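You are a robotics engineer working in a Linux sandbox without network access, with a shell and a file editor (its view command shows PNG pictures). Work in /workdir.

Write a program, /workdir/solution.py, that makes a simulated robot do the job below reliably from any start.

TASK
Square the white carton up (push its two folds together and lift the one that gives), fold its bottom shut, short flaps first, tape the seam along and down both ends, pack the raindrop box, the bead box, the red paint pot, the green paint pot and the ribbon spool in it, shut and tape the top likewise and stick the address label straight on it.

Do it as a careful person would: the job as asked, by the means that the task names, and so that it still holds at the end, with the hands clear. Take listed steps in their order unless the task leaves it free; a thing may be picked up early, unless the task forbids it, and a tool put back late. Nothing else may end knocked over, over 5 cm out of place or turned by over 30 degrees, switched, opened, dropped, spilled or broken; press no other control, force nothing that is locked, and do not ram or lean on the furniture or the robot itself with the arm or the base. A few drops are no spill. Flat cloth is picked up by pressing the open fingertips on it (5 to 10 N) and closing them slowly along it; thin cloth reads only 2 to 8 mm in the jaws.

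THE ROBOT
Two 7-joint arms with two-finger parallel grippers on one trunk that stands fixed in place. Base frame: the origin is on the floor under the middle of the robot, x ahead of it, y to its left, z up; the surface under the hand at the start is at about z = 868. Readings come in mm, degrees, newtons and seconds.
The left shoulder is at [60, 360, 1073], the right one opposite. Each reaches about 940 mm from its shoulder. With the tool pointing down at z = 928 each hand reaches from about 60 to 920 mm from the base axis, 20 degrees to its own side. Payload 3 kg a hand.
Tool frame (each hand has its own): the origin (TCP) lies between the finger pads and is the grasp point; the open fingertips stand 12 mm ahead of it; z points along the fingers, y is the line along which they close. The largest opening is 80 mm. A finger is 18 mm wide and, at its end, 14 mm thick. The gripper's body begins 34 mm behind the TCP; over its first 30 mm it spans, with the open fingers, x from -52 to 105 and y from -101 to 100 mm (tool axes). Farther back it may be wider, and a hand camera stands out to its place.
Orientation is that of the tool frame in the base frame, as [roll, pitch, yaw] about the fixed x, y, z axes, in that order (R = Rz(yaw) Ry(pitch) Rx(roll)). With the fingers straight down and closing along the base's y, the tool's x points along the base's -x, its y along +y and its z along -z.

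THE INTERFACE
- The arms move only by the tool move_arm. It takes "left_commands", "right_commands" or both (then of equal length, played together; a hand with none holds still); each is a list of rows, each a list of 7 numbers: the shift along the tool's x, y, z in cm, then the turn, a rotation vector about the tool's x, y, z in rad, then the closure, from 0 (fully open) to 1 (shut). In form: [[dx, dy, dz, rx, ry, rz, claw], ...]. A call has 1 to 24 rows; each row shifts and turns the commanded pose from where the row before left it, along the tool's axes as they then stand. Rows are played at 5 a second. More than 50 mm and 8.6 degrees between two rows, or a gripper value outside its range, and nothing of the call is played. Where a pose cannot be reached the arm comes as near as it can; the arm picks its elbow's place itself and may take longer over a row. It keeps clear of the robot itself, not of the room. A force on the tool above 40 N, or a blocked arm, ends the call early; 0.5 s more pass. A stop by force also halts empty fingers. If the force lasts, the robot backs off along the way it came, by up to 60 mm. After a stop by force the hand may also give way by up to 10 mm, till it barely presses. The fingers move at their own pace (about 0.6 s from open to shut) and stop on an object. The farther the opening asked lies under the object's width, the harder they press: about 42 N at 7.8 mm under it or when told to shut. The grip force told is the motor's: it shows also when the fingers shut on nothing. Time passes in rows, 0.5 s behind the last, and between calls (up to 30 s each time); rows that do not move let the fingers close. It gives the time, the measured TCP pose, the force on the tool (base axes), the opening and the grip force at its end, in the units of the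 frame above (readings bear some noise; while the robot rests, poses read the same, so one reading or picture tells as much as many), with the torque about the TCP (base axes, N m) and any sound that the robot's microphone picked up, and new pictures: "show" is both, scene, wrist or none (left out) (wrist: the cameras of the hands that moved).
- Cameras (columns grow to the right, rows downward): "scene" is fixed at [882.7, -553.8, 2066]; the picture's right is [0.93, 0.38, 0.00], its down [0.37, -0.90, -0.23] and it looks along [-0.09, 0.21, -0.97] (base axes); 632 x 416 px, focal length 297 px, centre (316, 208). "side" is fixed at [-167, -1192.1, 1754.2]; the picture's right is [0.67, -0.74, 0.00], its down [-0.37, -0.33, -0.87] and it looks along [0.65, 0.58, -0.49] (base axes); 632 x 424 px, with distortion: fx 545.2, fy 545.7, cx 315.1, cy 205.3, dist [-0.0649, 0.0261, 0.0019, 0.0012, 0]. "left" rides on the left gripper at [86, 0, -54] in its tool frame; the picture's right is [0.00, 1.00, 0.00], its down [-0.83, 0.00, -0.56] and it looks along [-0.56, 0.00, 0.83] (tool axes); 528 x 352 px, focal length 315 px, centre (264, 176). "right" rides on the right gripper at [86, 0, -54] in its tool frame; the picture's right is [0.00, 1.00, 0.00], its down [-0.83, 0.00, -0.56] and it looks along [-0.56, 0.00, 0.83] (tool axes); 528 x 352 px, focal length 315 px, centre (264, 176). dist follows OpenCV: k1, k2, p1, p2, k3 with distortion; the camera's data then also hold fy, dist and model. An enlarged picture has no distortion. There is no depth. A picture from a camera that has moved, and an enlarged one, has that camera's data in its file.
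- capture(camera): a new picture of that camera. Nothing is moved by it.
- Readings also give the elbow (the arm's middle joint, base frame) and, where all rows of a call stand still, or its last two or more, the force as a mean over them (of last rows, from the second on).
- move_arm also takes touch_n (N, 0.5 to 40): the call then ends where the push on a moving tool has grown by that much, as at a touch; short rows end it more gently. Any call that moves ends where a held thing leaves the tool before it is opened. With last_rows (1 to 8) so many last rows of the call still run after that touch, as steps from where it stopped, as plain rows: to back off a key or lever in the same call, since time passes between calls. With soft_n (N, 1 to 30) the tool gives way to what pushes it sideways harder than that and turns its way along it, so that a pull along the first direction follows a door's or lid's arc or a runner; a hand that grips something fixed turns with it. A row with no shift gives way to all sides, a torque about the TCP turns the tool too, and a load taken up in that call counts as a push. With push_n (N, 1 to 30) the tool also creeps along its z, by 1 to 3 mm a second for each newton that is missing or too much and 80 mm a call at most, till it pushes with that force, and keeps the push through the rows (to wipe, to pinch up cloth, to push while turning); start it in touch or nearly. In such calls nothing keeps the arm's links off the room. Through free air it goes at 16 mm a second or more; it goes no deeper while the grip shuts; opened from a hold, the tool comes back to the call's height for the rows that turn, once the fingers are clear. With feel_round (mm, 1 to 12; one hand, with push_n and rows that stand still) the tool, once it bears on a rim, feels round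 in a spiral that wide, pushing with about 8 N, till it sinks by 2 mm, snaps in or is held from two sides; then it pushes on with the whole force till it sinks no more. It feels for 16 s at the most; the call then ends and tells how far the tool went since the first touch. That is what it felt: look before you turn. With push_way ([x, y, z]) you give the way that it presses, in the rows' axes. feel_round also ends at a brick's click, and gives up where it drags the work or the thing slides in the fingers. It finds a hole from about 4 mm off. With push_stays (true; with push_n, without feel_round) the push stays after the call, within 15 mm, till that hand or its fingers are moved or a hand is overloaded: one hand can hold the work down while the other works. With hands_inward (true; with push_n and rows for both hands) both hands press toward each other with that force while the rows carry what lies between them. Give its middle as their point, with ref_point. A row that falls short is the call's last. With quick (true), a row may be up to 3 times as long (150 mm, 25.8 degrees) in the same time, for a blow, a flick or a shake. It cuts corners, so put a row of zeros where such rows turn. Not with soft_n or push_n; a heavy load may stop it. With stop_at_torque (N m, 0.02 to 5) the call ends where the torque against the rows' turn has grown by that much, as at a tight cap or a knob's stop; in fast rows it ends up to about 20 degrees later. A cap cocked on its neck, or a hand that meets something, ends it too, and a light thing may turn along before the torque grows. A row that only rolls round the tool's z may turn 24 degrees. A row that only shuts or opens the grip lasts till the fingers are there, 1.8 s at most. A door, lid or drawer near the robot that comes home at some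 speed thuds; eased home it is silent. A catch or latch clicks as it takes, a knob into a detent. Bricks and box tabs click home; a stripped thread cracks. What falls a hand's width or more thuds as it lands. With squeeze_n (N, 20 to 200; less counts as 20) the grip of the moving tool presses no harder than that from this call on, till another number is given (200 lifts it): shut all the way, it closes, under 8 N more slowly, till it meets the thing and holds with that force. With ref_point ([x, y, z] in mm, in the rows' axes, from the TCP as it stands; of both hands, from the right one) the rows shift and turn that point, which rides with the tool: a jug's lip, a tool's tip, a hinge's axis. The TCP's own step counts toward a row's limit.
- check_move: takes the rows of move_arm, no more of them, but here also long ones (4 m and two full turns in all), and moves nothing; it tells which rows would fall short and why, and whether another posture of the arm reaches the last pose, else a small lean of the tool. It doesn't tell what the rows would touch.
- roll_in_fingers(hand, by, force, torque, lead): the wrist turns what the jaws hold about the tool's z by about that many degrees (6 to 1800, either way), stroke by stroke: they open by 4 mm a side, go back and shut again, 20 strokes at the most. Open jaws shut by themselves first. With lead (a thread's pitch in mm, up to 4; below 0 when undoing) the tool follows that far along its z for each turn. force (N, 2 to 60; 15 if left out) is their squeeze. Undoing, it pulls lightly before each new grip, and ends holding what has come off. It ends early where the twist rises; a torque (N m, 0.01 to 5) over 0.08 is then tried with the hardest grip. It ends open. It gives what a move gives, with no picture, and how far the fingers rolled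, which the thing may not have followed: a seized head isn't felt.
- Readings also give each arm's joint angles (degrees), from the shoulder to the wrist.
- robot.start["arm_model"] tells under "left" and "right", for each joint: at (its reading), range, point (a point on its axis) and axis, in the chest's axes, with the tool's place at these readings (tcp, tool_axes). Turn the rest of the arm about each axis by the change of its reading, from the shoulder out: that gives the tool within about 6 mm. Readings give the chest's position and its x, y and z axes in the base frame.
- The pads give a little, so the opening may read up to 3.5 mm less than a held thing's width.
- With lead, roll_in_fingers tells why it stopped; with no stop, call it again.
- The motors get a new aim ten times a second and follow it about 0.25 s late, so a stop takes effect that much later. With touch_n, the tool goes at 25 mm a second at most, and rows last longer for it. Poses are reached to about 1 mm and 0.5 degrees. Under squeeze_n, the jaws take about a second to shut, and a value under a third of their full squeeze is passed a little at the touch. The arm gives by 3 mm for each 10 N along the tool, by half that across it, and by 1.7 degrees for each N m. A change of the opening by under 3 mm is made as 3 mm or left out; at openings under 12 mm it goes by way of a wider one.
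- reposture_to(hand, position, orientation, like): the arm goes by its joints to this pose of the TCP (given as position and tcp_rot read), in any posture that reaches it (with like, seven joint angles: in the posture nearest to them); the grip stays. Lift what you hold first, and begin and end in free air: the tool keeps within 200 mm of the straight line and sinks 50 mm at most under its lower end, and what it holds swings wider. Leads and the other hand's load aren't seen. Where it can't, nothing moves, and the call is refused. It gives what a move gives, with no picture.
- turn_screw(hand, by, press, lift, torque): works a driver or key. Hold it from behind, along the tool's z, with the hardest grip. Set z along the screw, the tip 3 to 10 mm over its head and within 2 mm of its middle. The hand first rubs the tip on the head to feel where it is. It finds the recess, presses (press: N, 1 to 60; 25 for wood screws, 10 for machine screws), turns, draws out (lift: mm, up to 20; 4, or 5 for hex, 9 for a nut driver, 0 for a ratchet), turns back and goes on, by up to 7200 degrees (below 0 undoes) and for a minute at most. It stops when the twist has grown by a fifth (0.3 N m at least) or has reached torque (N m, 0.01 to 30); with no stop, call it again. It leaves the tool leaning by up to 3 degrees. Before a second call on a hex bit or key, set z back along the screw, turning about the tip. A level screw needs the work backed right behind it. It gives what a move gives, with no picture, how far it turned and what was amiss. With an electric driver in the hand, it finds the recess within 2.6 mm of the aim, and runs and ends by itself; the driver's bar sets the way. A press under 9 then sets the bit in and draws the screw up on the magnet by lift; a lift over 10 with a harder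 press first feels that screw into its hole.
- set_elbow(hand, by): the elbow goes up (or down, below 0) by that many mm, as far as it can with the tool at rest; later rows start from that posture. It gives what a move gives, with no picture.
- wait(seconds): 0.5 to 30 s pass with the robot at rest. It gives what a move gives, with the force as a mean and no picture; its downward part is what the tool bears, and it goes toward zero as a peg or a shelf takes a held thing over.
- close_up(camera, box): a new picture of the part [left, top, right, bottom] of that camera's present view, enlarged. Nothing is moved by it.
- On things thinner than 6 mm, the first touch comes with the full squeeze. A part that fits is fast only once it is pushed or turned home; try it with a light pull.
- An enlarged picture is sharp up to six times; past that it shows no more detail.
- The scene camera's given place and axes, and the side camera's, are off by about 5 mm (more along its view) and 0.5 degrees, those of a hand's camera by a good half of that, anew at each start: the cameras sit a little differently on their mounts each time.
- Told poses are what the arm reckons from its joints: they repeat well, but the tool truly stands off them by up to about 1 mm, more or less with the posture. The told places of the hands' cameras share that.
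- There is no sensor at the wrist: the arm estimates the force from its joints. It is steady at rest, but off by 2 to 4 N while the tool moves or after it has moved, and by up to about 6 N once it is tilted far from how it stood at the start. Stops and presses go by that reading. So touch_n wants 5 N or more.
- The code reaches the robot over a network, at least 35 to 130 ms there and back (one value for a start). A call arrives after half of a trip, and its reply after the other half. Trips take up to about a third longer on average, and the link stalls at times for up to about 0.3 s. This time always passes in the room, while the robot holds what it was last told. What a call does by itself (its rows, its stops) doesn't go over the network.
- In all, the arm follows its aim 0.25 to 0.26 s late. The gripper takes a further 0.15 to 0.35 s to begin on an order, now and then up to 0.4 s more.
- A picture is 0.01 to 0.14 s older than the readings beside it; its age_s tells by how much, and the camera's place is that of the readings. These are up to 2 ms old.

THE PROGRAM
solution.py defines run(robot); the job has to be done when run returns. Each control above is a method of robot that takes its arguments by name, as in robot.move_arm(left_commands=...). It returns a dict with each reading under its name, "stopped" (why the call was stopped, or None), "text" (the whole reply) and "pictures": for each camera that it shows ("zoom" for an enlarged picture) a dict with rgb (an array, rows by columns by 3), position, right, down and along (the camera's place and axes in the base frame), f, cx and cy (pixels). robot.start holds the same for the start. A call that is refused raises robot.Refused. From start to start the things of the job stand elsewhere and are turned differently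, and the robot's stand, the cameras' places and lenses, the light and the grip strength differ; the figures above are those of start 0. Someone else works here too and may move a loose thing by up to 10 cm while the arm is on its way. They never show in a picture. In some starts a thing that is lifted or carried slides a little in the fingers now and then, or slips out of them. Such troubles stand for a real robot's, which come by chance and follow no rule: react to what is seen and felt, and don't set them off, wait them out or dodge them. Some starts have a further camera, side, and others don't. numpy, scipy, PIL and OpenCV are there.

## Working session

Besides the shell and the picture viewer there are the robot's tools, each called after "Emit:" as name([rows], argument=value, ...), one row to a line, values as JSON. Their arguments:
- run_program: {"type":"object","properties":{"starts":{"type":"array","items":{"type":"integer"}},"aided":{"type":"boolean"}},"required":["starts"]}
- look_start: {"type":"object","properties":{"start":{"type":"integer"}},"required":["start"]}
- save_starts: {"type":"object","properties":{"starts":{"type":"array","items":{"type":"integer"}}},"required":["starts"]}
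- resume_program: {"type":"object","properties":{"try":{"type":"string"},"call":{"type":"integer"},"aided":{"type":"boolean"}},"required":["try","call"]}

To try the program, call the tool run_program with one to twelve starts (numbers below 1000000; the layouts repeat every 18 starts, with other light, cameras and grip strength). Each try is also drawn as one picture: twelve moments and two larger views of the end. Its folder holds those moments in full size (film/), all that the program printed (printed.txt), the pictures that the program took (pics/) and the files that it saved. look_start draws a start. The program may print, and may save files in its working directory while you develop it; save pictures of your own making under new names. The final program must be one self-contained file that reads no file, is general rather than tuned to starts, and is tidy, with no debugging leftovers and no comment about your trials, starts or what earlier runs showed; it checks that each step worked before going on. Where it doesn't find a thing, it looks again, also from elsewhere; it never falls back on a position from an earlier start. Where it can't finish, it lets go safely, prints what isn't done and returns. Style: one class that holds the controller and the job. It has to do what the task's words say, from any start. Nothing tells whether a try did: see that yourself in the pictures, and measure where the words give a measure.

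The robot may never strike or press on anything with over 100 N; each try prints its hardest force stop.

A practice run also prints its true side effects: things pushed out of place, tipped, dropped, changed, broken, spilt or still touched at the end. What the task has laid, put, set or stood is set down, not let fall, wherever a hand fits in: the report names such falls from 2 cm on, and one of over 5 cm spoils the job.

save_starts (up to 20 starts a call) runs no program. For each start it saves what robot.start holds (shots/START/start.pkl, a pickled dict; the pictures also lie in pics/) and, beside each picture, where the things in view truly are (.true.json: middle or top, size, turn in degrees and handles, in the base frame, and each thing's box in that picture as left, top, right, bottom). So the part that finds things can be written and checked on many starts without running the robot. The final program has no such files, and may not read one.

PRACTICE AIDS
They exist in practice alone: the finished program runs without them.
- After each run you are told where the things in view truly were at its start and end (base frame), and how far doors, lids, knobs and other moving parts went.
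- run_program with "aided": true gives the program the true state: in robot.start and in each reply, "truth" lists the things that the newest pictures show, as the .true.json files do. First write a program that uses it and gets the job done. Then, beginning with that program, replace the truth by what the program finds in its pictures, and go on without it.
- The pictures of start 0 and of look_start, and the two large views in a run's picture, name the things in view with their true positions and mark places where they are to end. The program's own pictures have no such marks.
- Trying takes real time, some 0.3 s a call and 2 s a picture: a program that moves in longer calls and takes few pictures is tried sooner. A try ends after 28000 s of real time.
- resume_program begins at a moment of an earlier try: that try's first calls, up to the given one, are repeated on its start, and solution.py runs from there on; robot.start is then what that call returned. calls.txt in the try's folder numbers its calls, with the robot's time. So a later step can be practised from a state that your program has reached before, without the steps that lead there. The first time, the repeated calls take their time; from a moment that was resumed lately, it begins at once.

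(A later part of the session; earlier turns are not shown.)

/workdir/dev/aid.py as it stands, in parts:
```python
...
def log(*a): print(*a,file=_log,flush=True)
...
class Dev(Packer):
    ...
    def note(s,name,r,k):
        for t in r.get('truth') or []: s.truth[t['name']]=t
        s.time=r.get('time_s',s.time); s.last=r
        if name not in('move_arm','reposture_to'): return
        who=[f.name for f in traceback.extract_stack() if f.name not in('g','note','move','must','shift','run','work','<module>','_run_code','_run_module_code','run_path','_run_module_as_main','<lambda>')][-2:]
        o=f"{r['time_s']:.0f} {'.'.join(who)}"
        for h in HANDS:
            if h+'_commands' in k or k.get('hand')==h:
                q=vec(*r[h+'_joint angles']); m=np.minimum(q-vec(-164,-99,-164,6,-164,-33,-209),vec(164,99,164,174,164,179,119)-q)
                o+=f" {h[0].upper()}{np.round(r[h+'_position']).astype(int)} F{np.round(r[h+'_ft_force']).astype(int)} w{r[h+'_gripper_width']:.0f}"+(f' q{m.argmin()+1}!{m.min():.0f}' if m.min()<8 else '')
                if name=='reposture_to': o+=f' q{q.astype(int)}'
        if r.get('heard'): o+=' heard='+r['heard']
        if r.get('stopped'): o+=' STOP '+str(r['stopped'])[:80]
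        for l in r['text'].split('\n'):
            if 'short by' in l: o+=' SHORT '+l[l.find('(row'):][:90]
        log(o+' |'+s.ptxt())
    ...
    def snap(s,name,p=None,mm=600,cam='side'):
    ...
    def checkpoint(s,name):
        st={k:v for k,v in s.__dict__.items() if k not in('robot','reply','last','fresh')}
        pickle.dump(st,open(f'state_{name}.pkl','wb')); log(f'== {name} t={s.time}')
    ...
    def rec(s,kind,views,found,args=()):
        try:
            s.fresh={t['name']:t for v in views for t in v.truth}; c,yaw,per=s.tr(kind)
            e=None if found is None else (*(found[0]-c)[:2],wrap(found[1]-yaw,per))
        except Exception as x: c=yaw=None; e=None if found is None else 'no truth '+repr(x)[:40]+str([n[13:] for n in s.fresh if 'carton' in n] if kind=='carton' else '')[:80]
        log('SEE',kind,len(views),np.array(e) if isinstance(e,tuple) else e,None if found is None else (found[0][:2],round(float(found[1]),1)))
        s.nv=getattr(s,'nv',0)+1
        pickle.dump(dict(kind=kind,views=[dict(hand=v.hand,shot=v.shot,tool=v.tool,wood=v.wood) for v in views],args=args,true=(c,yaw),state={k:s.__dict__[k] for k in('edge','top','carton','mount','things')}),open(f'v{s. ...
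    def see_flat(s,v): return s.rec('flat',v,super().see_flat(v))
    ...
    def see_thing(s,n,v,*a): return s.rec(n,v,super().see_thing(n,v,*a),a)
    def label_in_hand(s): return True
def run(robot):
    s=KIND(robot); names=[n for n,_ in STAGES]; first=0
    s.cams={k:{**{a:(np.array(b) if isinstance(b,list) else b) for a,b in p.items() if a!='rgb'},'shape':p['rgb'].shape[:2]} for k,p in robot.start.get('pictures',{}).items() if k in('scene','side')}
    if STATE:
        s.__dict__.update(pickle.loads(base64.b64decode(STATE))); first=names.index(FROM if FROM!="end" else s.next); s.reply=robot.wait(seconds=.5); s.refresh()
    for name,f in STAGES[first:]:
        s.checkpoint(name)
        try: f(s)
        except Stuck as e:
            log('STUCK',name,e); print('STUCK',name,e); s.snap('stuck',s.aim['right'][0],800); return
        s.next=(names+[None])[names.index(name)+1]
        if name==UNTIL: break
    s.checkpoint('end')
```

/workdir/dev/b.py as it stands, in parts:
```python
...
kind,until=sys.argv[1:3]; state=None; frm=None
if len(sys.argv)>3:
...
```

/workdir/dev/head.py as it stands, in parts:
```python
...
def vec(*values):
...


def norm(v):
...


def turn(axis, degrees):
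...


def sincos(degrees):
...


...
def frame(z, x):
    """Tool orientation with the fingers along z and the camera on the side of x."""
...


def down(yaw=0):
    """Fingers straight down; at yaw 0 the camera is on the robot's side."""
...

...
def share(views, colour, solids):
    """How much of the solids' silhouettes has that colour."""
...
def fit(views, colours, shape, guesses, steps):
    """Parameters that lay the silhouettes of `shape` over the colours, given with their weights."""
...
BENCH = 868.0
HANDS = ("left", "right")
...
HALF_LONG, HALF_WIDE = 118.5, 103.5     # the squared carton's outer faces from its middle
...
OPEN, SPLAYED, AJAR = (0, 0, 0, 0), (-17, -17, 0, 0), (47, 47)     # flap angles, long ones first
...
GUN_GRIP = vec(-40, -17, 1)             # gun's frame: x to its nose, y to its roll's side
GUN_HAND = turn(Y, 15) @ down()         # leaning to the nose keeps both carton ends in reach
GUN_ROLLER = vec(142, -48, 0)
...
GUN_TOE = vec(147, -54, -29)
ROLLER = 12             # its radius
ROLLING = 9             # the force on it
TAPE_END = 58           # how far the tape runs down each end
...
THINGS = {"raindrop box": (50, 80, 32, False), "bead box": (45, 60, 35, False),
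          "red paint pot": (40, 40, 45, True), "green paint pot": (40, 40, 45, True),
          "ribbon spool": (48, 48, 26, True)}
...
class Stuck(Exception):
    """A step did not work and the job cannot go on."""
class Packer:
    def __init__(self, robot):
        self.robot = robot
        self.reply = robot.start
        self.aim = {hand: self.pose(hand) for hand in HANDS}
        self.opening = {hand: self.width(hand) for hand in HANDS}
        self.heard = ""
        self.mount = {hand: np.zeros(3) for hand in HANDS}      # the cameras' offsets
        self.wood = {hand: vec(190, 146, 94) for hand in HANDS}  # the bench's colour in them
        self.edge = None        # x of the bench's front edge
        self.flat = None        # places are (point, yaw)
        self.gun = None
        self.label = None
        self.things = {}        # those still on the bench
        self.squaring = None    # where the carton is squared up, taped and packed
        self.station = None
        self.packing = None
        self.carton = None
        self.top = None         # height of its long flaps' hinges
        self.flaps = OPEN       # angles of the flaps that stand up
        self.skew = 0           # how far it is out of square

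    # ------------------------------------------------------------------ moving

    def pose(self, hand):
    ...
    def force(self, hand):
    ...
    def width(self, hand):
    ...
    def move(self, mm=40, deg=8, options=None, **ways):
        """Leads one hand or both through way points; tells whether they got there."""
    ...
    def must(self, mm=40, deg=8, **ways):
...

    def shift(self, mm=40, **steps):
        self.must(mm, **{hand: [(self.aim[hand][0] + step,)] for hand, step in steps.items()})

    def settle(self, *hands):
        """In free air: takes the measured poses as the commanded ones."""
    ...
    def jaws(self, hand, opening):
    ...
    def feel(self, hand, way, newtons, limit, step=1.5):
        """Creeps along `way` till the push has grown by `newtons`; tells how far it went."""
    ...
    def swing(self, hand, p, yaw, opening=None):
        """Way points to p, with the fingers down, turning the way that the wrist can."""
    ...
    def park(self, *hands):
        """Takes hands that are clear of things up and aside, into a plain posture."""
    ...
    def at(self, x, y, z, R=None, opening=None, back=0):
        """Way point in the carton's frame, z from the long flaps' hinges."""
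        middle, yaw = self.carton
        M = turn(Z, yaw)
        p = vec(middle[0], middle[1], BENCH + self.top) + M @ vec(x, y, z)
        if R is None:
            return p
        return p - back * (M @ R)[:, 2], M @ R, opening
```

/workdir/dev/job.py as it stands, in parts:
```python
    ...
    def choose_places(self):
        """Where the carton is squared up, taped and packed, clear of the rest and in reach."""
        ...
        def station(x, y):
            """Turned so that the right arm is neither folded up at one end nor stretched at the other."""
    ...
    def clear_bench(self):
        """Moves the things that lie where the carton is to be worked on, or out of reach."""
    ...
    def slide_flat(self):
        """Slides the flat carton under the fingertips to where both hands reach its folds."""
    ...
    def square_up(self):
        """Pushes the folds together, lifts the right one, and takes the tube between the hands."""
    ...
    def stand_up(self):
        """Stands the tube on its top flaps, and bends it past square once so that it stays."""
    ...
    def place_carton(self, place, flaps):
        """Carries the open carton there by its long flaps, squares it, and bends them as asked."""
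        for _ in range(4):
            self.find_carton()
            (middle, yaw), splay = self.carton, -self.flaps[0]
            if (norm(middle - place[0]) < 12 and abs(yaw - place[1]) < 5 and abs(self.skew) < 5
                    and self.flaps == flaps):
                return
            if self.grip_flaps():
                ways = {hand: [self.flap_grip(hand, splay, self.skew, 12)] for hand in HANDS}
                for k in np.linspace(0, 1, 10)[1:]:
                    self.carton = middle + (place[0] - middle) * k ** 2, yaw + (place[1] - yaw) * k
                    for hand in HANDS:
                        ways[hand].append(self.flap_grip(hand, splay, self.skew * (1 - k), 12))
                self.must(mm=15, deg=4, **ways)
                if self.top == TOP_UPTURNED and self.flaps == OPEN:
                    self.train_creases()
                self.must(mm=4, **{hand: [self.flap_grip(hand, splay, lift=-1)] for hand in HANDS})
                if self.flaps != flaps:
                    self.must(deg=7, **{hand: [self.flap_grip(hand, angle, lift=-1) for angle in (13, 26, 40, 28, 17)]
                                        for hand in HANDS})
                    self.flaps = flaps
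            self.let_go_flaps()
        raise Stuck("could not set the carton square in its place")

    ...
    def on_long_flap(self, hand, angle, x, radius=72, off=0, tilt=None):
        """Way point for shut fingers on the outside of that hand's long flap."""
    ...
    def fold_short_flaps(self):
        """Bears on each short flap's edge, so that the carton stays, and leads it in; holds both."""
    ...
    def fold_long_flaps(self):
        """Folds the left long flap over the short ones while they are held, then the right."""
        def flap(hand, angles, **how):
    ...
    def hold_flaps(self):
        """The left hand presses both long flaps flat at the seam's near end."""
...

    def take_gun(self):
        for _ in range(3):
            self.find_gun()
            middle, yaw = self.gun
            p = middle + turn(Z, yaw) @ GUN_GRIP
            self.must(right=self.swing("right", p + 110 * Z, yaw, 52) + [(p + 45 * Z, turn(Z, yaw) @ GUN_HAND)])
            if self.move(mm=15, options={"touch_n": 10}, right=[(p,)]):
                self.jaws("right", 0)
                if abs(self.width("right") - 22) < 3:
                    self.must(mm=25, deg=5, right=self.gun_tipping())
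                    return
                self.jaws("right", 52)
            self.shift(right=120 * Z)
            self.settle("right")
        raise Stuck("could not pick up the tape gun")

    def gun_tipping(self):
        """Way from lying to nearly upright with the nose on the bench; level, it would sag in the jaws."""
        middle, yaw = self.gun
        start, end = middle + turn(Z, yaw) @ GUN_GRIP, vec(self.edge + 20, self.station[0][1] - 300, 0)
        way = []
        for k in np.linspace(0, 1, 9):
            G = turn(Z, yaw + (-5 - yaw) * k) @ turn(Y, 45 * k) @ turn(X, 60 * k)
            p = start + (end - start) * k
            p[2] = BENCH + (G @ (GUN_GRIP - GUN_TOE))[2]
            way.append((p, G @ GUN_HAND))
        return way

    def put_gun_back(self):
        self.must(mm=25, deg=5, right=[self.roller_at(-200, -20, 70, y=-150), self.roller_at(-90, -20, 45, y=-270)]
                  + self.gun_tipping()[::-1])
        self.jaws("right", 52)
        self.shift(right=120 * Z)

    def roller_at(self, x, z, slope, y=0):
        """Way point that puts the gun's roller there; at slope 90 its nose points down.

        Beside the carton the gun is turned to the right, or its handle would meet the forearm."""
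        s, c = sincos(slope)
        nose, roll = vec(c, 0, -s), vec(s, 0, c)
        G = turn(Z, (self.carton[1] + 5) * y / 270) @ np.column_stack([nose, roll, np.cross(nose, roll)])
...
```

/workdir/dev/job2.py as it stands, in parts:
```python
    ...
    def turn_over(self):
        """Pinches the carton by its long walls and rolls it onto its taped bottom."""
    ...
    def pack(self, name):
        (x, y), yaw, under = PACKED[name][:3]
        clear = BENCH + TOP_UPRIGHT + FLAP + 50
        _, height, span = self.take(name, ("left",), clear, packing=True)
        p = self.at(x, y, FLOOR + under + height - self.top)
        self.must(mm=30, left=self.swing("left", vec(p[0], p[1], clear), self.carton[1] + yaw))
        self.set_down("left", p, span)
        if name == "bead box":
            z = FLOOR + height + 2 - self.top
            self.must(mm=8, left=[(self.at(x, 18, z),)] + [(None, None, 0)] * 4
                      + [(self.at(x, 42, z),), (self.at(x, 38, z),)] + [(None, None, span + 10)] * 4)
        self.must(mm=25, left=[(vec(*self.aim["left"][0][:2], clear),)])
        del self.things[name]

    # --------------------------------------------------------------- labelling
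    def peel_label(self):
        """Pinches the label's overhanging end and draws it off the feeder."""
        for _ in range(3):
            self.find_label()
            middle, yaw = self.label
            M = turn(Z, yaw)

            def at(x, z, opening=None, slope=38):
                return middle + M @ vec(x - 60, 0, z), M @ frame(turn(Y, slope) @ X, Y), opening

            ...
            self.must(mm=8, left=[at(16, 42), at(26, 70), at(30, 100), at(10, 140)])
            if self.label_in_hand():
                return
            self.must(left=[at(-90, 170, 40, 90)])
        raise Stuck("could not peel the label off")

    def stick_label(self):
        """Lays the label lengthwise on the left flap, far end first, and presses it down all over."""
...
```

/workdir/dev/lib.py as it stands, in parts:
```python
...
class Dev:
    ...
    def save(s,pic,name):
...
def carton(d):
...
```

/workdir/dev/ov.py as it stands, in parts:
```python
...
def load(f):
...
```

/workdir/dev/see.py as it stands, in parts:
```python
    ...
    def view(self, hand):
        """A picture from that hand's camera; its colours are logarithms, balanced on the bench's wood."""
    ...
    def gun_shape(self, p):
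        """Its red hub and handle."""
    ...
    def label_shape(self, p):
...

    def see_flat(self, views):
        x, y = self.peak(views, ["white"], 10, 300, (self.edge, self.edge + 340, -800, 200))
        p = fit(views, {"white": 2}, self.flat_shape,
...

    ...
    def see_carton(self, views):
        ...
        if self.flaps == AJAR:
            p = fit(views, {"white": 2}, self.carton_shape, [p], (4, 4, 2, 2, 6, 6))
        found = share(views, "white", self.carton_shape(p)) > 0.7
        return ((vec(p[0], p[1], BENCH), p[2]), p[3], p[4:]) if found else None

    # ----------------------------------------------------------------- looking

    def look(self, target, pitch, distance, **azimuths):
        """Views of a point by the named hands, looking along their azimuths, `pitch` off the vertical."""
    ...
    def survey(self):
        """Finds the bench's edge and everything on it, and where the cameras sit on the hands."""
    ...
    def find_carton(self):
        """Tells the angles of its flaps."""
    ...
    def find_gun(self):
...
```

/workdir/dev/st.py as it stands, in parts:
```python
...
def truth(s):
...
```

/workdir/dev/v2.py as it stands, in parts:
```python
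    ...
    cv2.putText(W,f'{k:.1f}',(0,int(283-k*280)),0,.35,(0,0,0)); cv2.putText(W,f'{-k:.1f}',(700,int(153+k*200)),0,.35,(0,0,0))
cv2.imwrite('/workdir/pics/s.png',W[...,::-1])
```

```bash
cd /workdir/dev; cat > pv.py <<'E'
# pv.py run file... : sheet of the recorded hand views
import sys,glob,pickle,cv2,numpy as np
from types import SimpleNamespace
I=[]
for a in sys.argv[2:]:
  for f in sorted(glob.glob(f'/workdir/runs/{sys.argv[1]}*/{a}.pkl')):
    for v in pickle.load(open(f,'rb'))['views']:
        im=v['shot']['rgb'][...,::-1].copy(); cv2.putText(im,f[14:-4],(3,345),0,.45,(0,255,255),1); I.append(im)
while len(I)%3: I.append(I[0]*0)
cv2.imwrite('/workdir/pics/s.png',np.vstack([np.hstack(I[i:i+3]) for i in range(0,len(I),3)]))
E
python3 pv.py 064_start17 'v018*' 'v034*' 'v033*' 'v026*'
```

```text
(no output)
```

View /workdir/pics/s.png

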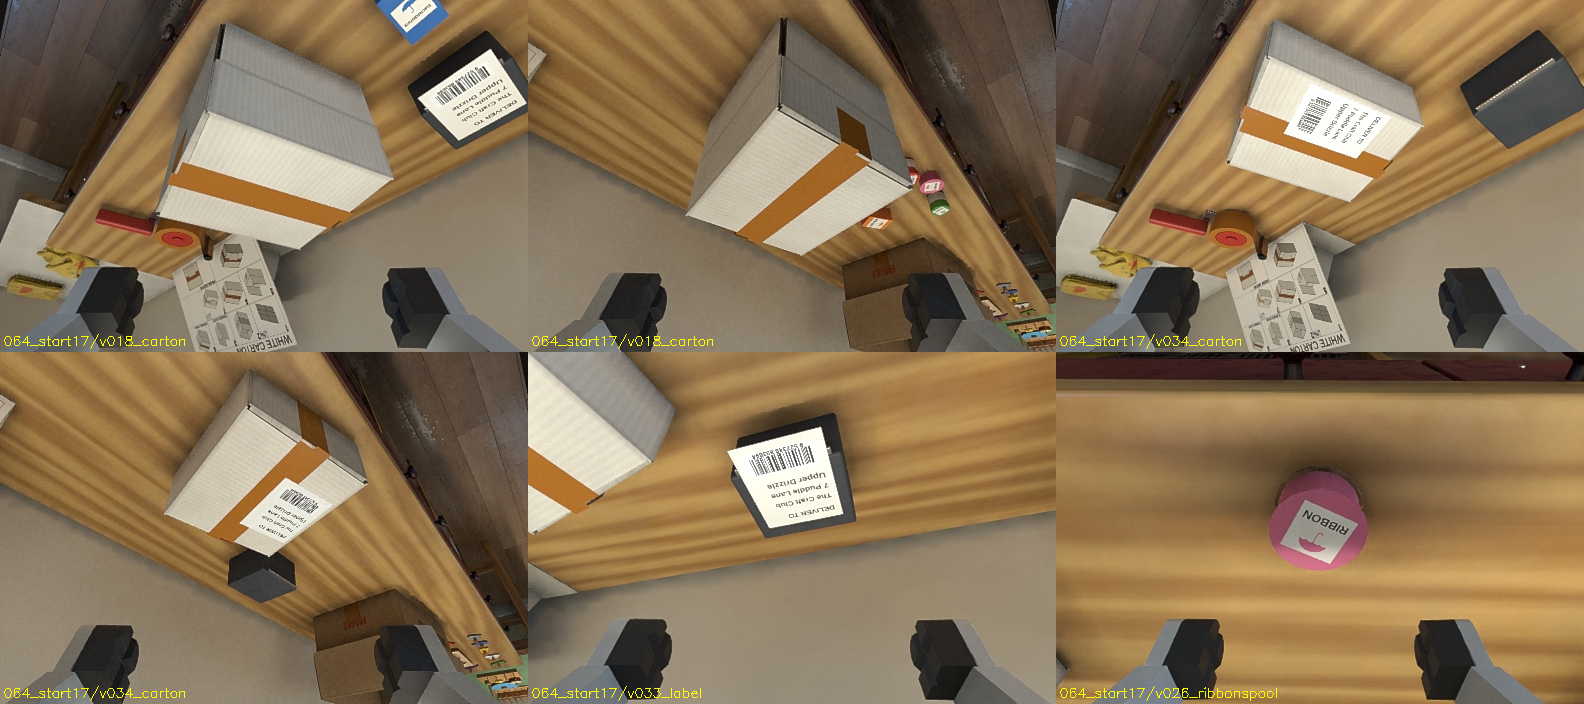

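```bash
cd /workdir; ls pics | tr '\n' ' '; ls -d runs/0[0-1]* | head -20 | tr '\n' ' '; cat runs/064_start17/printed.txt; cat shots/0/pics/000_scene.true.json 2>/dev/null | head -c 3000
```

```text
s.png scenes0.png scenes1.png runs/002_start0 runs/003_start0 runs/004_start8 runs/005_start8 runs/006_start8 runs/007_start8 runs/008_start8 runs/009_start8 runs/010_start8 runs/011_start8 runs/012_start8 runs/013_start8 runs/014_start8 runs/015_start8 runs/016_start8 runs/017_start8 runs/018_start8 runs/019_start8 {"time_s": 0.0, "things": [{"name": "white carton", "centre": [710.0, -180.0, 870.0], "size": [230.0, 91.0, 4.0], "yaw": -90.0, "tilt": 0, "foot_top_z": [868.0, 871.0]}, {"name": "raindrop box", "centre": [727.0, -8.0, 884.0], "size": [50.0, 80.0, 32.0], "yaw": -114.0, "tilt": 0, "foot_top_z": [868.0, 900.0], "box": [318, 133, 339, 155]}, {"name": "white carton inside", "top": [670.0, -180.0, 971.0], "size": [218.0, 188.0], "yaw": -90.0}, {"name": "bead box", "centre": [681.0, 227.0, 885.0], "size": [45.0, 60.0, 35.0], "yaw": -100.0, "tilt": 0, "foot_top_z": [868.0, 903.0], "box": [330, 87, 347, 105]}, {"name": "red paint pot", "centre": [606.0, 247.0, 890.0], "size": [40.0, 40.0, 45.0], "yaw": -168.0, "tilt": 0, "foot_top_z": [868.0, 913.0], "box": [320, 80, 329, 93]}, {"name": "green paint pot", "centre": [767.0, 183.0, 890.0], "size": [40.0, 40.0, 45.0], "yaw": 91.0, "tilt": 0, "foot_top_z": [868.0, 913.0], "box": [348, 103, 358, 116]}, {"name": "ribbon spool", "centre": [631.0, -23.0, 881.0], "size": [48.0, 48.0, 26.0], "yaw": -124.0, "tilt": 0, "foot_top_z": [868.0, 894.0], "box": [301, 133, 312, 146]}, {"name": "address label", "centre": [858.0, 50.0, 943.0], "size": [92.0, 120.0, 0.0], "yaw": -90.0, "tilt": 0, "foot_top_z": [943.0, 944.0], "box": [346, 123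, 381, 151]}, {"name": "white carton left bottom flap", "centre": [618.0, -165.0, 877.0], "handles": [[575.0, -197.0, 878.0]], "moves": "turns", "axis": [0.0, -1.0, 0.03], "pivot": [668.0, -165.0, 877.0], "now": 0.0, "shut_open": [90.0, 0.0], "box": [271, 144, 311, 191]}, {"name": "white carton front bottom flap", "centre": [614.0, -180.0, 870.0], "handles": [[571.0, -143.0, 870.0]], "moves": "turns", "axis": [0.0, 1.0, 0.0], "pivot": [664.0, -180.0, 870.0], "now": 0.0, "shut_open": [90.0, 0.0], "box": [270, 144, 292, 192]}, {"name": "white carton left wall", "centre": [710.0, -165.0, 877.0], "moves": "turns", "axis": [-1.0, 0.0, 0.0], "pivot": [710.0, -265.0, 879.0], "now": 2.0, "shut_open": [90.0, 0.0], "box": [293, 152, 329, 199]}, {"name": "white carton back bottom flap", "centre": [614.0, -380.0, 881.0], "handles": [[571.0, -417.0, 881.0]], "moves": "turns", "axis": [0.0, -1.0, 0.0], "pivot": [664.0, -380.0, 881.0], "now": 0.0, "shut_open": [90.0, 0.0], "box": [247, 184, 291, 242]}, {"name": "white carton right bottom flap", "centre": [617.0, -395.0, 873.0], "handles": [[575.0, -363.0, 872.0]], "moves": "turns", "axis": [0.0, 1.0, -0.03], "pivot": [668.0, -395.0, 873.0], "now": -0.0, "shut_open": [90.0, 0.0]}, {"name": "white carton back wall", "centre": [710.0, -380.0, 881.0], "moves": "turns", "axis": [-1.0, 0.0, 0.0], "pivot": [710.0, -495.0, 879.0], "now": 178.0, "shut_open": [90.0, 0.0], "box": [269, 192, 312, 251]}, {"name": "white carton left top flap", "centre": [802.0, -165.0, 877.0], "handles": [[845.0, -165.0, 877.0]], "moves": "turns", "axis": [0.0, 1.0, -0.03], "pivot": [752.0, -165.0, 877.0], "now": 0.0, "shut_open": [90.0, 0.0], "box": [312, 159, 350, 208]}, {"name": "
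```

```bash
cd /workdir/dev; cp stages.py stages.bak; cat >> stages.py <<'E'
def _card(s):
    s.park(*HANDS); s.look(vec(830,-640,BENCH+60),55,330,right=-15); r=s.robot.close_up(camera='right',box=[64,20,464,286]); Image.fromarray(r['pictures']['zoom']['rgb']).save('a_card.png')
STAGES=[('card',_card)]
E
python3 b.py Dev card; cp stages.bak stages.py
```

```text
(no output)
```

Emit:
run_program(starts=[17], aided=true)

```text
start 17: the program ran to its end; ended at 8 s after 5 calls; force stops 0; side effects: none; picture: runs/067_start17/film.png
truly, at the start (base frame, mm): white carton middle [610.0, -80.0, 870.0], turned -90.0 degrees; raindrop box middle [645.0, 97.0, 884.0], turned 3.0 degrees; white carton inside top [570.0, -80.0, 971.0], turned -90.0 degrees; bead box middle [632.0, 287.0, 885.0], turned 33.0 degrees; red paint pot middle [499.0, 150.0, 890.0], turned -123.0 degrees; green paint pot middle [492.0, 313.0, 890.0], turned 19.0 degrees; ribbon spool middle [479.0, 242.0, 881.0], turned -117.0 degrees; address label middle [758.0, 150.0, 943.0], turned -90.0 degrees; white carton left wall middle [610.0, -65.0, 877.0], turned to 2.0 degrees (shut 90.0, open 0.0); white carton left bottom flap middle [518.0, -65.0, 877.0], turned to 0.0 degrees (shut 90.0, open 0.0); white carton front bottom flap middle [514.0, -80.0, 870.0], turned to 0.0 degrees (shut 90.0, open 0.0); white carton left top flap middle [702.0, -65.0, 877.0], turned to 0.0 degrees (shut 90.0, open 0.0); white carton front top flap middle [706.0, -80.0, 870.0], turned to 0.0 degrees (shut 90.0, open 0.0); white carton back wall middle [610.0, -280.0, 881.0], turned to 178.0 degrees (shut 90.0, open 0.0); white carton back bottom flap middle [514.0, -280.0,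 881.0], turned to 0.0 degrees (shut 90.0, open 0.0); white carton right bottom flap middle [518.0, -295.0, 873.0], turned to -0.0 degrees (shut 90.0, open 0.0)
truly, at the end (base frame, mm): white carton middle [610.0, -80.0, 870.0], turned -90.0 degrees; raindrop box middle [645.0, 97.0, 884.0], turned 3.0 degrees; white carton inside top [570.0, -80.0, 971.0], turned -90.0 degrees; bead box middle [632.0, 287.0, 885.0], turned 33.0 degrees; red paint pot middle [499.0, 150.0, 890.0], turned -123.0 degrees; green paint pot middle [492.0, 313.0, 890.0], turned 19.0 degrees; ribbon spool middle [479.0, 242.0, 881.0], turned -117.0 degrees; address label middle [758.0, 150.0, 943.0], turned -90.0 degrees; red tape gun middle [619.0, -516.0, 897.0], turned 10.0 degrees; carton leaflet middle [889.0, -600.0, 1001.0], turned -90.0 degrees; white carton back top flap middle [706.0, -280.0, 881.0], turned to 0.0 degrees (shut 90.0, open 0.0); white carton back wall middle [610.0, -280.0, 881.0], turned to 178.0 degrees (shut 90.0, open 0.0); white carton right bottom flap middle [518.0, -295.0, 873.0], turned to -0.0 degrees (shut 90.0, open 0.0); white carton back bottom flap middle [514.0, -280.0, 881.0], turned to 0.0 degrees (shut 90.0, open 0.0); fourth bench drawer middle [606.0, -538.0, 695.0], slid to 0.0 (shut 0.0, open 360.0)
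truly, parts that move: white carton left wall turns from 90 (shut) to 0 (open) degrees: 2 at the start, 2 to 2 on the way, 2 at the end; white carton left bottom flap turns from 90 (shut) to 0 (open) degrees: 0 at the start, 0 to 0 on the way, 0 at the end; white carton front bottom flap turns from 90 (shut) to 0 (open) degrees: 0 at the start, 0 to 0 on the way, 0 at the end; white carton left top flap turns from 90 (shut) to 0 (open) degrees: 0 at the start, 0 to 0 on the way, 0 at the end; white carton front top flap turns from 90 (shut) to 0 (open) degrees: 0 at the start, 0 to 0 on the way, 0 at the end; white carton back wall turns from 90 (shut) to 0 (open) degrees: 178 at the start, 178 to 178 on the way, 178 at the end; white carton back bottom flap turns from 90 (shut) to 0 (open) degrees: 0 at the start, 0 to 0 on the way, 0 at the end; white carton right bottom flap turns from 90 (shut) to 0 (open) degrees: -0 at the start, -0 to -0 on the way, -0 at the end
```

View /workdir/runs/067_start17/a_card.png

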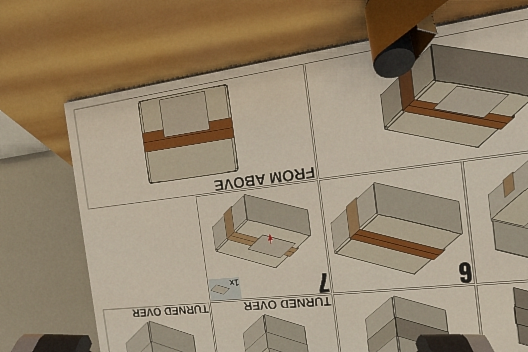

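```bash
cd /workdir/dev; mkdir -p bak && cp head.py job.py job2.py see.py aid.py stages.py bak/ && python3 - <<'E'
import re
def sub(f,a,b,n=1):
    s=open(f).read(); assert s.count(a)>=1,(f,a); 
    if n==1: assert s.count(a)==1,(f,a,s.count(a))
    open(f,'w').write(s.replace(a,b))
# ---- taping
s=open('job.py').read()
i=s.index('    def take_gun(self):')
s=s[:i]+'''    def take_gun(self):
        for _ in range(4):
            self.find_gun()
            middle, yaw = self.gun
            p = middle + turn(Z, yaw) @ GUN_GRIP
            self.must(right=self.swing("right", p + 110 * Z, yaw, 52) + [(p + 60 * Z, turn(Z, yaw) @ GUN_HAND)] * 3)
            if (self.gun_stayed(self.view("right"))
                    and self.move(mm=15, options={"touch_n": 10}, right=[(p,)])):
                self.jaws("right", 0)
                if self.has_gun():
                    return
                self.jaws("right", 52)
            self.shift(right=120 * Z)
            self.settle("right")
        raise Stuck("could not pick up the tape gun")

    def has_gun(self):
        return abs(self.width("right") - GUN_HANDLE) < 4

    def gun_tipping(self, place):
        """Way from lying to nearly upright with the nose on the bench; level, it would sag in the jaws."""
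        middle, yaw = place
        start, end = middle + turn(Z, yaw) @ GUN_GRIP, vec(self.edge + 20, self.station[0][1] - 300, 0)
        way = []
        for k in np.linspace(0, 1, 9):
            G = turn(Z, yaw + (-5 - yaw) * k) @ turn(Y, 45 * k) @ turn(X, 60 * k)
            p = start + (end - start) * k
            p[2] = BENCH + (G @ (GUN_GRIP - GUN_TOE))[2]
            way.append((p, G @ GUN_HAND))
        return way

    def roller_at(self, x, z, slope, y=0):
        """Way point that puts the gun's roller there; at slope 90 its nose points down.

        Beside the carton the gun is turned to the right, or its handle would meet the forearm."""
        s, c = sincos(slope)
        nose, roll = vec(c, 0, -s), vec(s, 0, c)
        G = turn(Z, (self.carton[1] + 5) * y / 270) @ np.column_stack([nose, roll, np.cross(nose, roll)])
        return self.at(*(vec(x, y, z) + G @ (GUN_GRIP - GUN_ROLLER)), G @ GUN_HAND, 0)

    def roll_on_end(self, end, first, last, slope):
        """Feels for an end wall and rolls along it. The gun twists in the jaws, so pressing takes a growing lead."""
        lead = float(np.interp(self.reply["right_grip_force"], (22, 42), (15, 10))) * (1 if end > 0 else 0.7)
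        self.must(mm=10, right=[self.roller_at(end * (ON_END + 4), first, slope)])
        gone = self.feel("right", turn(Z, self.carton[1]) @ X * -end, 5, 12) or 12
        self.must(mm=8, right=[self.roller_at(end * (ON_END + 4 - gone - lead), last, slope)])

    def roll_on_top(self, stops, z, free):
        """Rolls along the seam with an even force; tells the roller's last height."""
        for x in stops:
            self.must(mm=10, right=[self.roller_at(x, z, 86)])
            z += 0.2 * float(np.clip(self.force("right")[2] - free[2] - ROLLING, -6, 6))
        return z

    def roll_tape(self):
        """Up the far end, along the seam, down the near end, and off."""
        far, near = ON_END, -ON_END
        beside = [self.roller_at(-20, -20, 45, y=-270), self.roller_at(70, 30, 65, y=-150)]
        behind = [self.roller_at(far + 10, 26, 72), self.roller_at(far + 10, 0, 78),
                  self.roller_at(far + 10, -TAPE_END, 84)]
        self.must(mm=25, deg=5, right=self.gun_tipping(self.gun))
        self.way_back = beside[::-1]
        self.must(mm=25, deg=5, right=beside + behind[:1])
        self.way_back = (beside + behind[:2])[::-1]
        self.must(mm=20, right=behind[1:] + [self.roller_at(far + 5, -TAPE_END, 90)])
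        free = self.force("right")
        self.heard = ""
        self.roll_on_end(1, -TAPE_END, 0, 91)
        if "rip" not in self.heard:
            raise Stuck("the tape does not stick")
        self.heard = ""
        self.must(mm=8, right=[self.roller_at(far, 2, 90), self.roller_at(far - 3, 20, 86),
                               self.roller_at(HALF_LONG - 11, 20, 86)])
        self.way_back = [self.roller_at(40, 45, 80)] + beside[::-1]
        gone = self.feel("right", -Z, ROLLING - 2, 16, step=1)
        if gone is None:
            raise Stuck("the tape gun did not meet the carton's top")
        z = self.roll_on_top((HALF_LONG - 16, 85, 55, 20, -20), 20 - gone, free)
        self.shift(left=15 * Z)
        self.must(left=[self.at(-90, 100, 50, turn(Y, -30) @ down(), 0),
                        self.on_long_flap("left", 90, 0, 30, off=20, tilt=45),
                        self.on_long_flap("left", 90, 0, 30, off=4, tilt=45)])
        self.feel("left", -Z, 18, 14)
        z = self.roll_on_top((-24, -55, -85, -HALF_LONG + 10), z, free)
        self.must(mm=10, deg=6, right=[self.roller_at(-HALF_LONG, z + 6, 86), self.roller_at(near + 3, z + 6, 40),
                                       self.roller_at(near - 6, 8, 30), self.roller_at(near - 6, -4, 27)])
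        whole = "snap" not in self.heard
        off = self.roller_at(near - 105, -TAPE_END + 15, 78)
        self.way_back = [off, self.roller_at(-200, -20, 70, y=-150), self.roller_at(-90, -20, 45, y=-270)]
        self.roll_on_end(-1, -16, -TAPE_END, 27)
        self.must(mm=6, deg=4, right=[self.roller_at(near - 4, -TAPE_END, 30), self.roller_at(near - 5, -TAPE_END, 50)])
        self.must(mm=20, right=[off])
        if not whole:
            raise Stuck("the tape parted")

    def tape(self):
        """Tapes the seam and puts the gun back; if the gun slips out, it is picked up where it fell."""
        home = None
        for _ in range(3):
            self.hold_flaps()
            self.take_gun()
            home, self.way_back = home or self.gun, []
            rolled = self.attempt(self.roll_tape)
            if self.has_gun():
                self.move(mm=25, deg=5, right=self.way_back + self.gun_tipping(home)[::-1])
            dropped = not self.has_gun()
            self.move(right=[(None, None, 52)] * 4 + [(self.aim["right"][0] + 120 * Z,)])
            self.move(left=[(self.aim["left"][0] + 80 * Z,)])
            self.flaps = ()
            self.find_carton()
            if rolled and not dropped and self.tape_shows():
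                return
            self.flaps = AJAR
            self.find_carton()
        raise Stuck("could not tape the seam")
'''
open('job.py','w').write(s)
sub('head.py','''ROLLER = 12             # its radius
''','''GUN_HANDLE = 22         # between the jaws
ON_END = HALF_LONG + 12                 # the roller's axle when it touches an end wall
''')
sub('head.py','''        self.skew = 0           # how far it is out of square
''','''        self.skew = 0           # how far it is out of square
        self.views = []         # the last pictures of it
        self.way_back = []      # for the tape gun, from where it is at work
''')
sub('head.py','''    def shift(self, mm=40, **steps):''','''    def attempt(self, *steps):
        """Tells whether the steps went through."""
        try:
            for step in steps:
                step()
        except (Stuck, self.robot.Refused) as trouble:
            print("Setback:", trouble)
            return False
        return True

    def shift(self, mm=40, **steps):''')
# ---- seeing
sub('see.py','''            p = fit(views, {"white": 2}, self.carton_shape, [p], (4, 4, 2, 2, 6, 6))
''','''            p = fit(views, {"white": 2}, self.carton_shape, [p, (*p[:4], 88, 88)], (4, 4, 2, 2, 6, 6))
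        self.views = views
''')
sub('see.py','''    # ----------------------------------------------------------------- looking
''','''    def gun_stayed(self, view):
        """Whether its handle still lies under the hand that is about to take it."""
        before = vec(*self.gun[0][:2], self.gun[1])
        p = fit([view], {"red": 2}, self.gun_shape, [before], (8, 8, 3))
        return share([view], "red", self.gun_shape(p)) > 0.6 and (abs(p - before) < (12, 8, 5)).all()

    def patch(self, xs, ys, zs):
        """A block in the carton's frame."""
        return [np.array([self.at(*corner) for corner in itertools.product(xs, ys, zs)])]

    def tape_shows(self):
        """All along the seam, and on the near end, which the right hand's camera faces."""
        pieces = [self.patch((x, x + 50), (-10, 10), (2,)) for x in (-100, -50, 0, 50)]
        return (all(share(self.views, "tape", piece) > 0.7 for piece in pieces)
                and share(self.views[1:], "tape", self.patch((-HALF_LONG,), (-10, 10), (-40, -20))) > 0.5)

    def label_shows(self):
        """Its print darkens the flap."""
        return True

    def packed_shows(self, name):
        return True

    # ----------------------------------------------------------------- looking
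''')
sub('job2.py','''            if self.label_in_hand():
                return
''','''            self.must(left=[at(-70, 170)] * 3)
            if share([self.view("left")], "paper", self.label_shape((middle[0], middle[1], yaw))) < 0.3:
                return
''')
sub('job2.py','''        self.must(mm=25, left=[(vec(*self.aim["left"][0][:2], clear),)])
        del self.things[name]
''','''        self.must(mm=25, left=[(vec(*self.aim["left"][0][:2], clear),)] * 3)
        self.packed_shows(name)
        del self.things[name]
''')
# ---- dev
sub('aid.py','''    def label_in_hand(s): return True
''','''    def gun_stayed(s,v):
        r=super().gun_stayed(v); s.dump('stayed',[v],(s.gun,)); 
        if not r: log('NOTE gun did not stay')
        return r
    def tape_shows(s):
        r=super().tape_shows(); s.dump('tape',s.views,()); s.snap('taped',None,450)
        if not r: log('NOTE tape does not show')
        return r
    def packed_shows(s,n):
        v=s.view('left'); s.dump('packed',[v],(n,)); t=s.truth.get(n)
        if t: log('PACKED',n,turn(Z,-s.carton[1])@(vec(*t['centre'])-s.carton[0]),t['yaw'],t.get('tilt'))
        return True
    def attempt(s,*steps):
        try:
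            for f in steps: f()
        except (Stuck,s.robot.Refused) as e:
            log('NOTE setback',e); s.snap('setback',s.aim['right'][0]*.5+s.aim['left'][0]*.5-100*Z,800); return False
        return True
    def dump(s,kind,views,args,true=(None,None)):
        s.nv=getattr(s,'nv',0)+1
        pickle.dump(dict(kind=kind,views=[dict(hand=v.hand,shot=v.shot,tool=v.tool,wood=v.wood) for v in views],args=args,true=true,state={k:s.__dict__[k] for k in('edge','top','carton','mount','things','gun','label')}),open(f'v{s.nv:03d}_{kind.replace(" ","")}.pkl','wb'))
''')
s=open('aid.py').read()
i=s.index("        s.nv=getattr(s,'nv',0)+1\n        pickle.dump(dict(kind=kind,views=[dict(hand=v.hand,shot=v.shot,tool=v.tool,wood=v.wood) for v in views],args=args,true=(c,yaw)"); j=s.index('    def see_flat')
s=s[:i]+"        s.dump(kind,views,args,(c,yaw)); return found\n"+s[j:]
s=s.replace('''        for t in r.get('truth') or []: s.truth[t['name']]=t
        s.time=''','''        for t in r.get('truth') or []:
            n=t['name']; o=s.truth.get(n); s.truth[n]=t
            if o and 'centre' in t and ('white carton' not in n or n=='white carton'):
                c=vec(*t['centre']); d=c-o['centre']; near={h:norm(vec(*r.get(h+'_position',s.reply[h+'_position']))-c) for h in HANDS}
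                if norm(d)>7 and (n!='white carton' and min(near.values())>90 or min(near.values())>260) and n not in getattr(s,'handled',()): log('NOTE moved',n,d,'to',c,'tilt',t.get('tilt'),'hands',np.array(list(near.values())).astype(int))
        s.time=''')
s=s.replace("if k not in('robot','reply','last','fresh')}","if k not in('robot','reply','last','fresh','views')}")
s=s.replace("except Stuck as e:\n            log('STUCK'","except (Stuck,robot.Refused) as e:\n            log('STUCK'")
open('aid.py','w').write(s)
E
cat > stages.py <<'E'
def _plan(s): s.survey(); s.choose_places(); log('edge',s.edge,'station',s.station,'square',s.squaring[0],'pack',s.packing[0],'mount',s.mount)
def _shut(s): s.fold_short_flaps(); s.fold_long_flaps(); log('AJAR',s.find_carton())
def _pack(s):
    for n in THINGS: s.pack(n)
    s.park('left'); s.snap('packed',None,400,'scene')
def _aside(s): s.place_carton(s.packing,OPEN)
def _label(s):
    s.peel_label(); s.stick_label(); s.find_carton(); s.dump('labelled',s.views,()); s.snap('label',None,450); s.snap('label2',None,450,'scene')
    t=s.truth.get('address label')
    if t: log('label',round(t['yaw']-s.carton[1]+90,1),t['tilt'],t['foot_top_z'],turn(Z,-s.carton[1])@(vec(*t['centre'])-s.at(0,0,0)))
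def _turn(s): s.place_carton(s.station,SPLAYED)
STAGES=[('plan',_plan),('clear',lambda s:s.clear_bench()),('slide',lambda s:s.slide_flat()),('square',lambda s:s.square_up()),('stand',lambda s:s.stand_up()),
 ('turn',_turn),('shut',_shut),('tape',lambda s:s.tape()),('flip',lambda s:s.turn_over()),('aside',_aside),('pack',_pack),('return',_turn),
 ('shut2',_shut),('tape2',lambda s:s.tape()),('label',_label)]
E
python3 - <<'E'
s=open('/workdir/dev/job2.py').read()
s=s.replace('''        self.find_carton()
        middle, yaw = self.carton
        across''','''        middle, yaw = self.carton
        across''')
open('/workdir/dev/job2.py','w').write(s)
E
grep -n "ROLLER\b" *.py | grep -v GUN_ROLLER | head; python3 b.py Dev label
```

```text
e7.py:1:GRIP=A(-42,-15,0); ROLLER=A(142,-48,0)
e7.py:7:def tool_for(roller,G): return roller+G@(GRIP-ROLLER), G@DOWN
gun.py:1:GRIP=A(-42,-15,0); ROLLER=A(142,-48,0)
gun.py:7:def tool_for(roller,G): return roller+G@(GRIP-ROLLER), G@DOWN
```

```bash
cd /workdir/dev; cat > sub.py <<'E'
def sub(f,a,b,n=1):
    s=open(f).read(); assert s.count(a)==n,(f,a[:60],s.count(a)); open(f,'w').write(s.replace(a,b))
E
python3 - <<'E'
from sub import sub
sub('job.py','''            self.hold_flaps()
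            self.take_gun()
''','''            self.find_gun()
            self.hold_flaps()
            self.take_gun()
''')
sub('job.py','''            if self.has_gun():
                self.move(mm=25, deg=5, right=self.way_back + self.gun_tipping(home)[::-1])
''','''            for point in self.way_back + self.gun_tipping(home)[::-1]:
                if self.has_gun():
                    self.move(mm=25, deg=5, right=[point])
''')
E
python3 b.py Dev label
```

```text
(no output)
```

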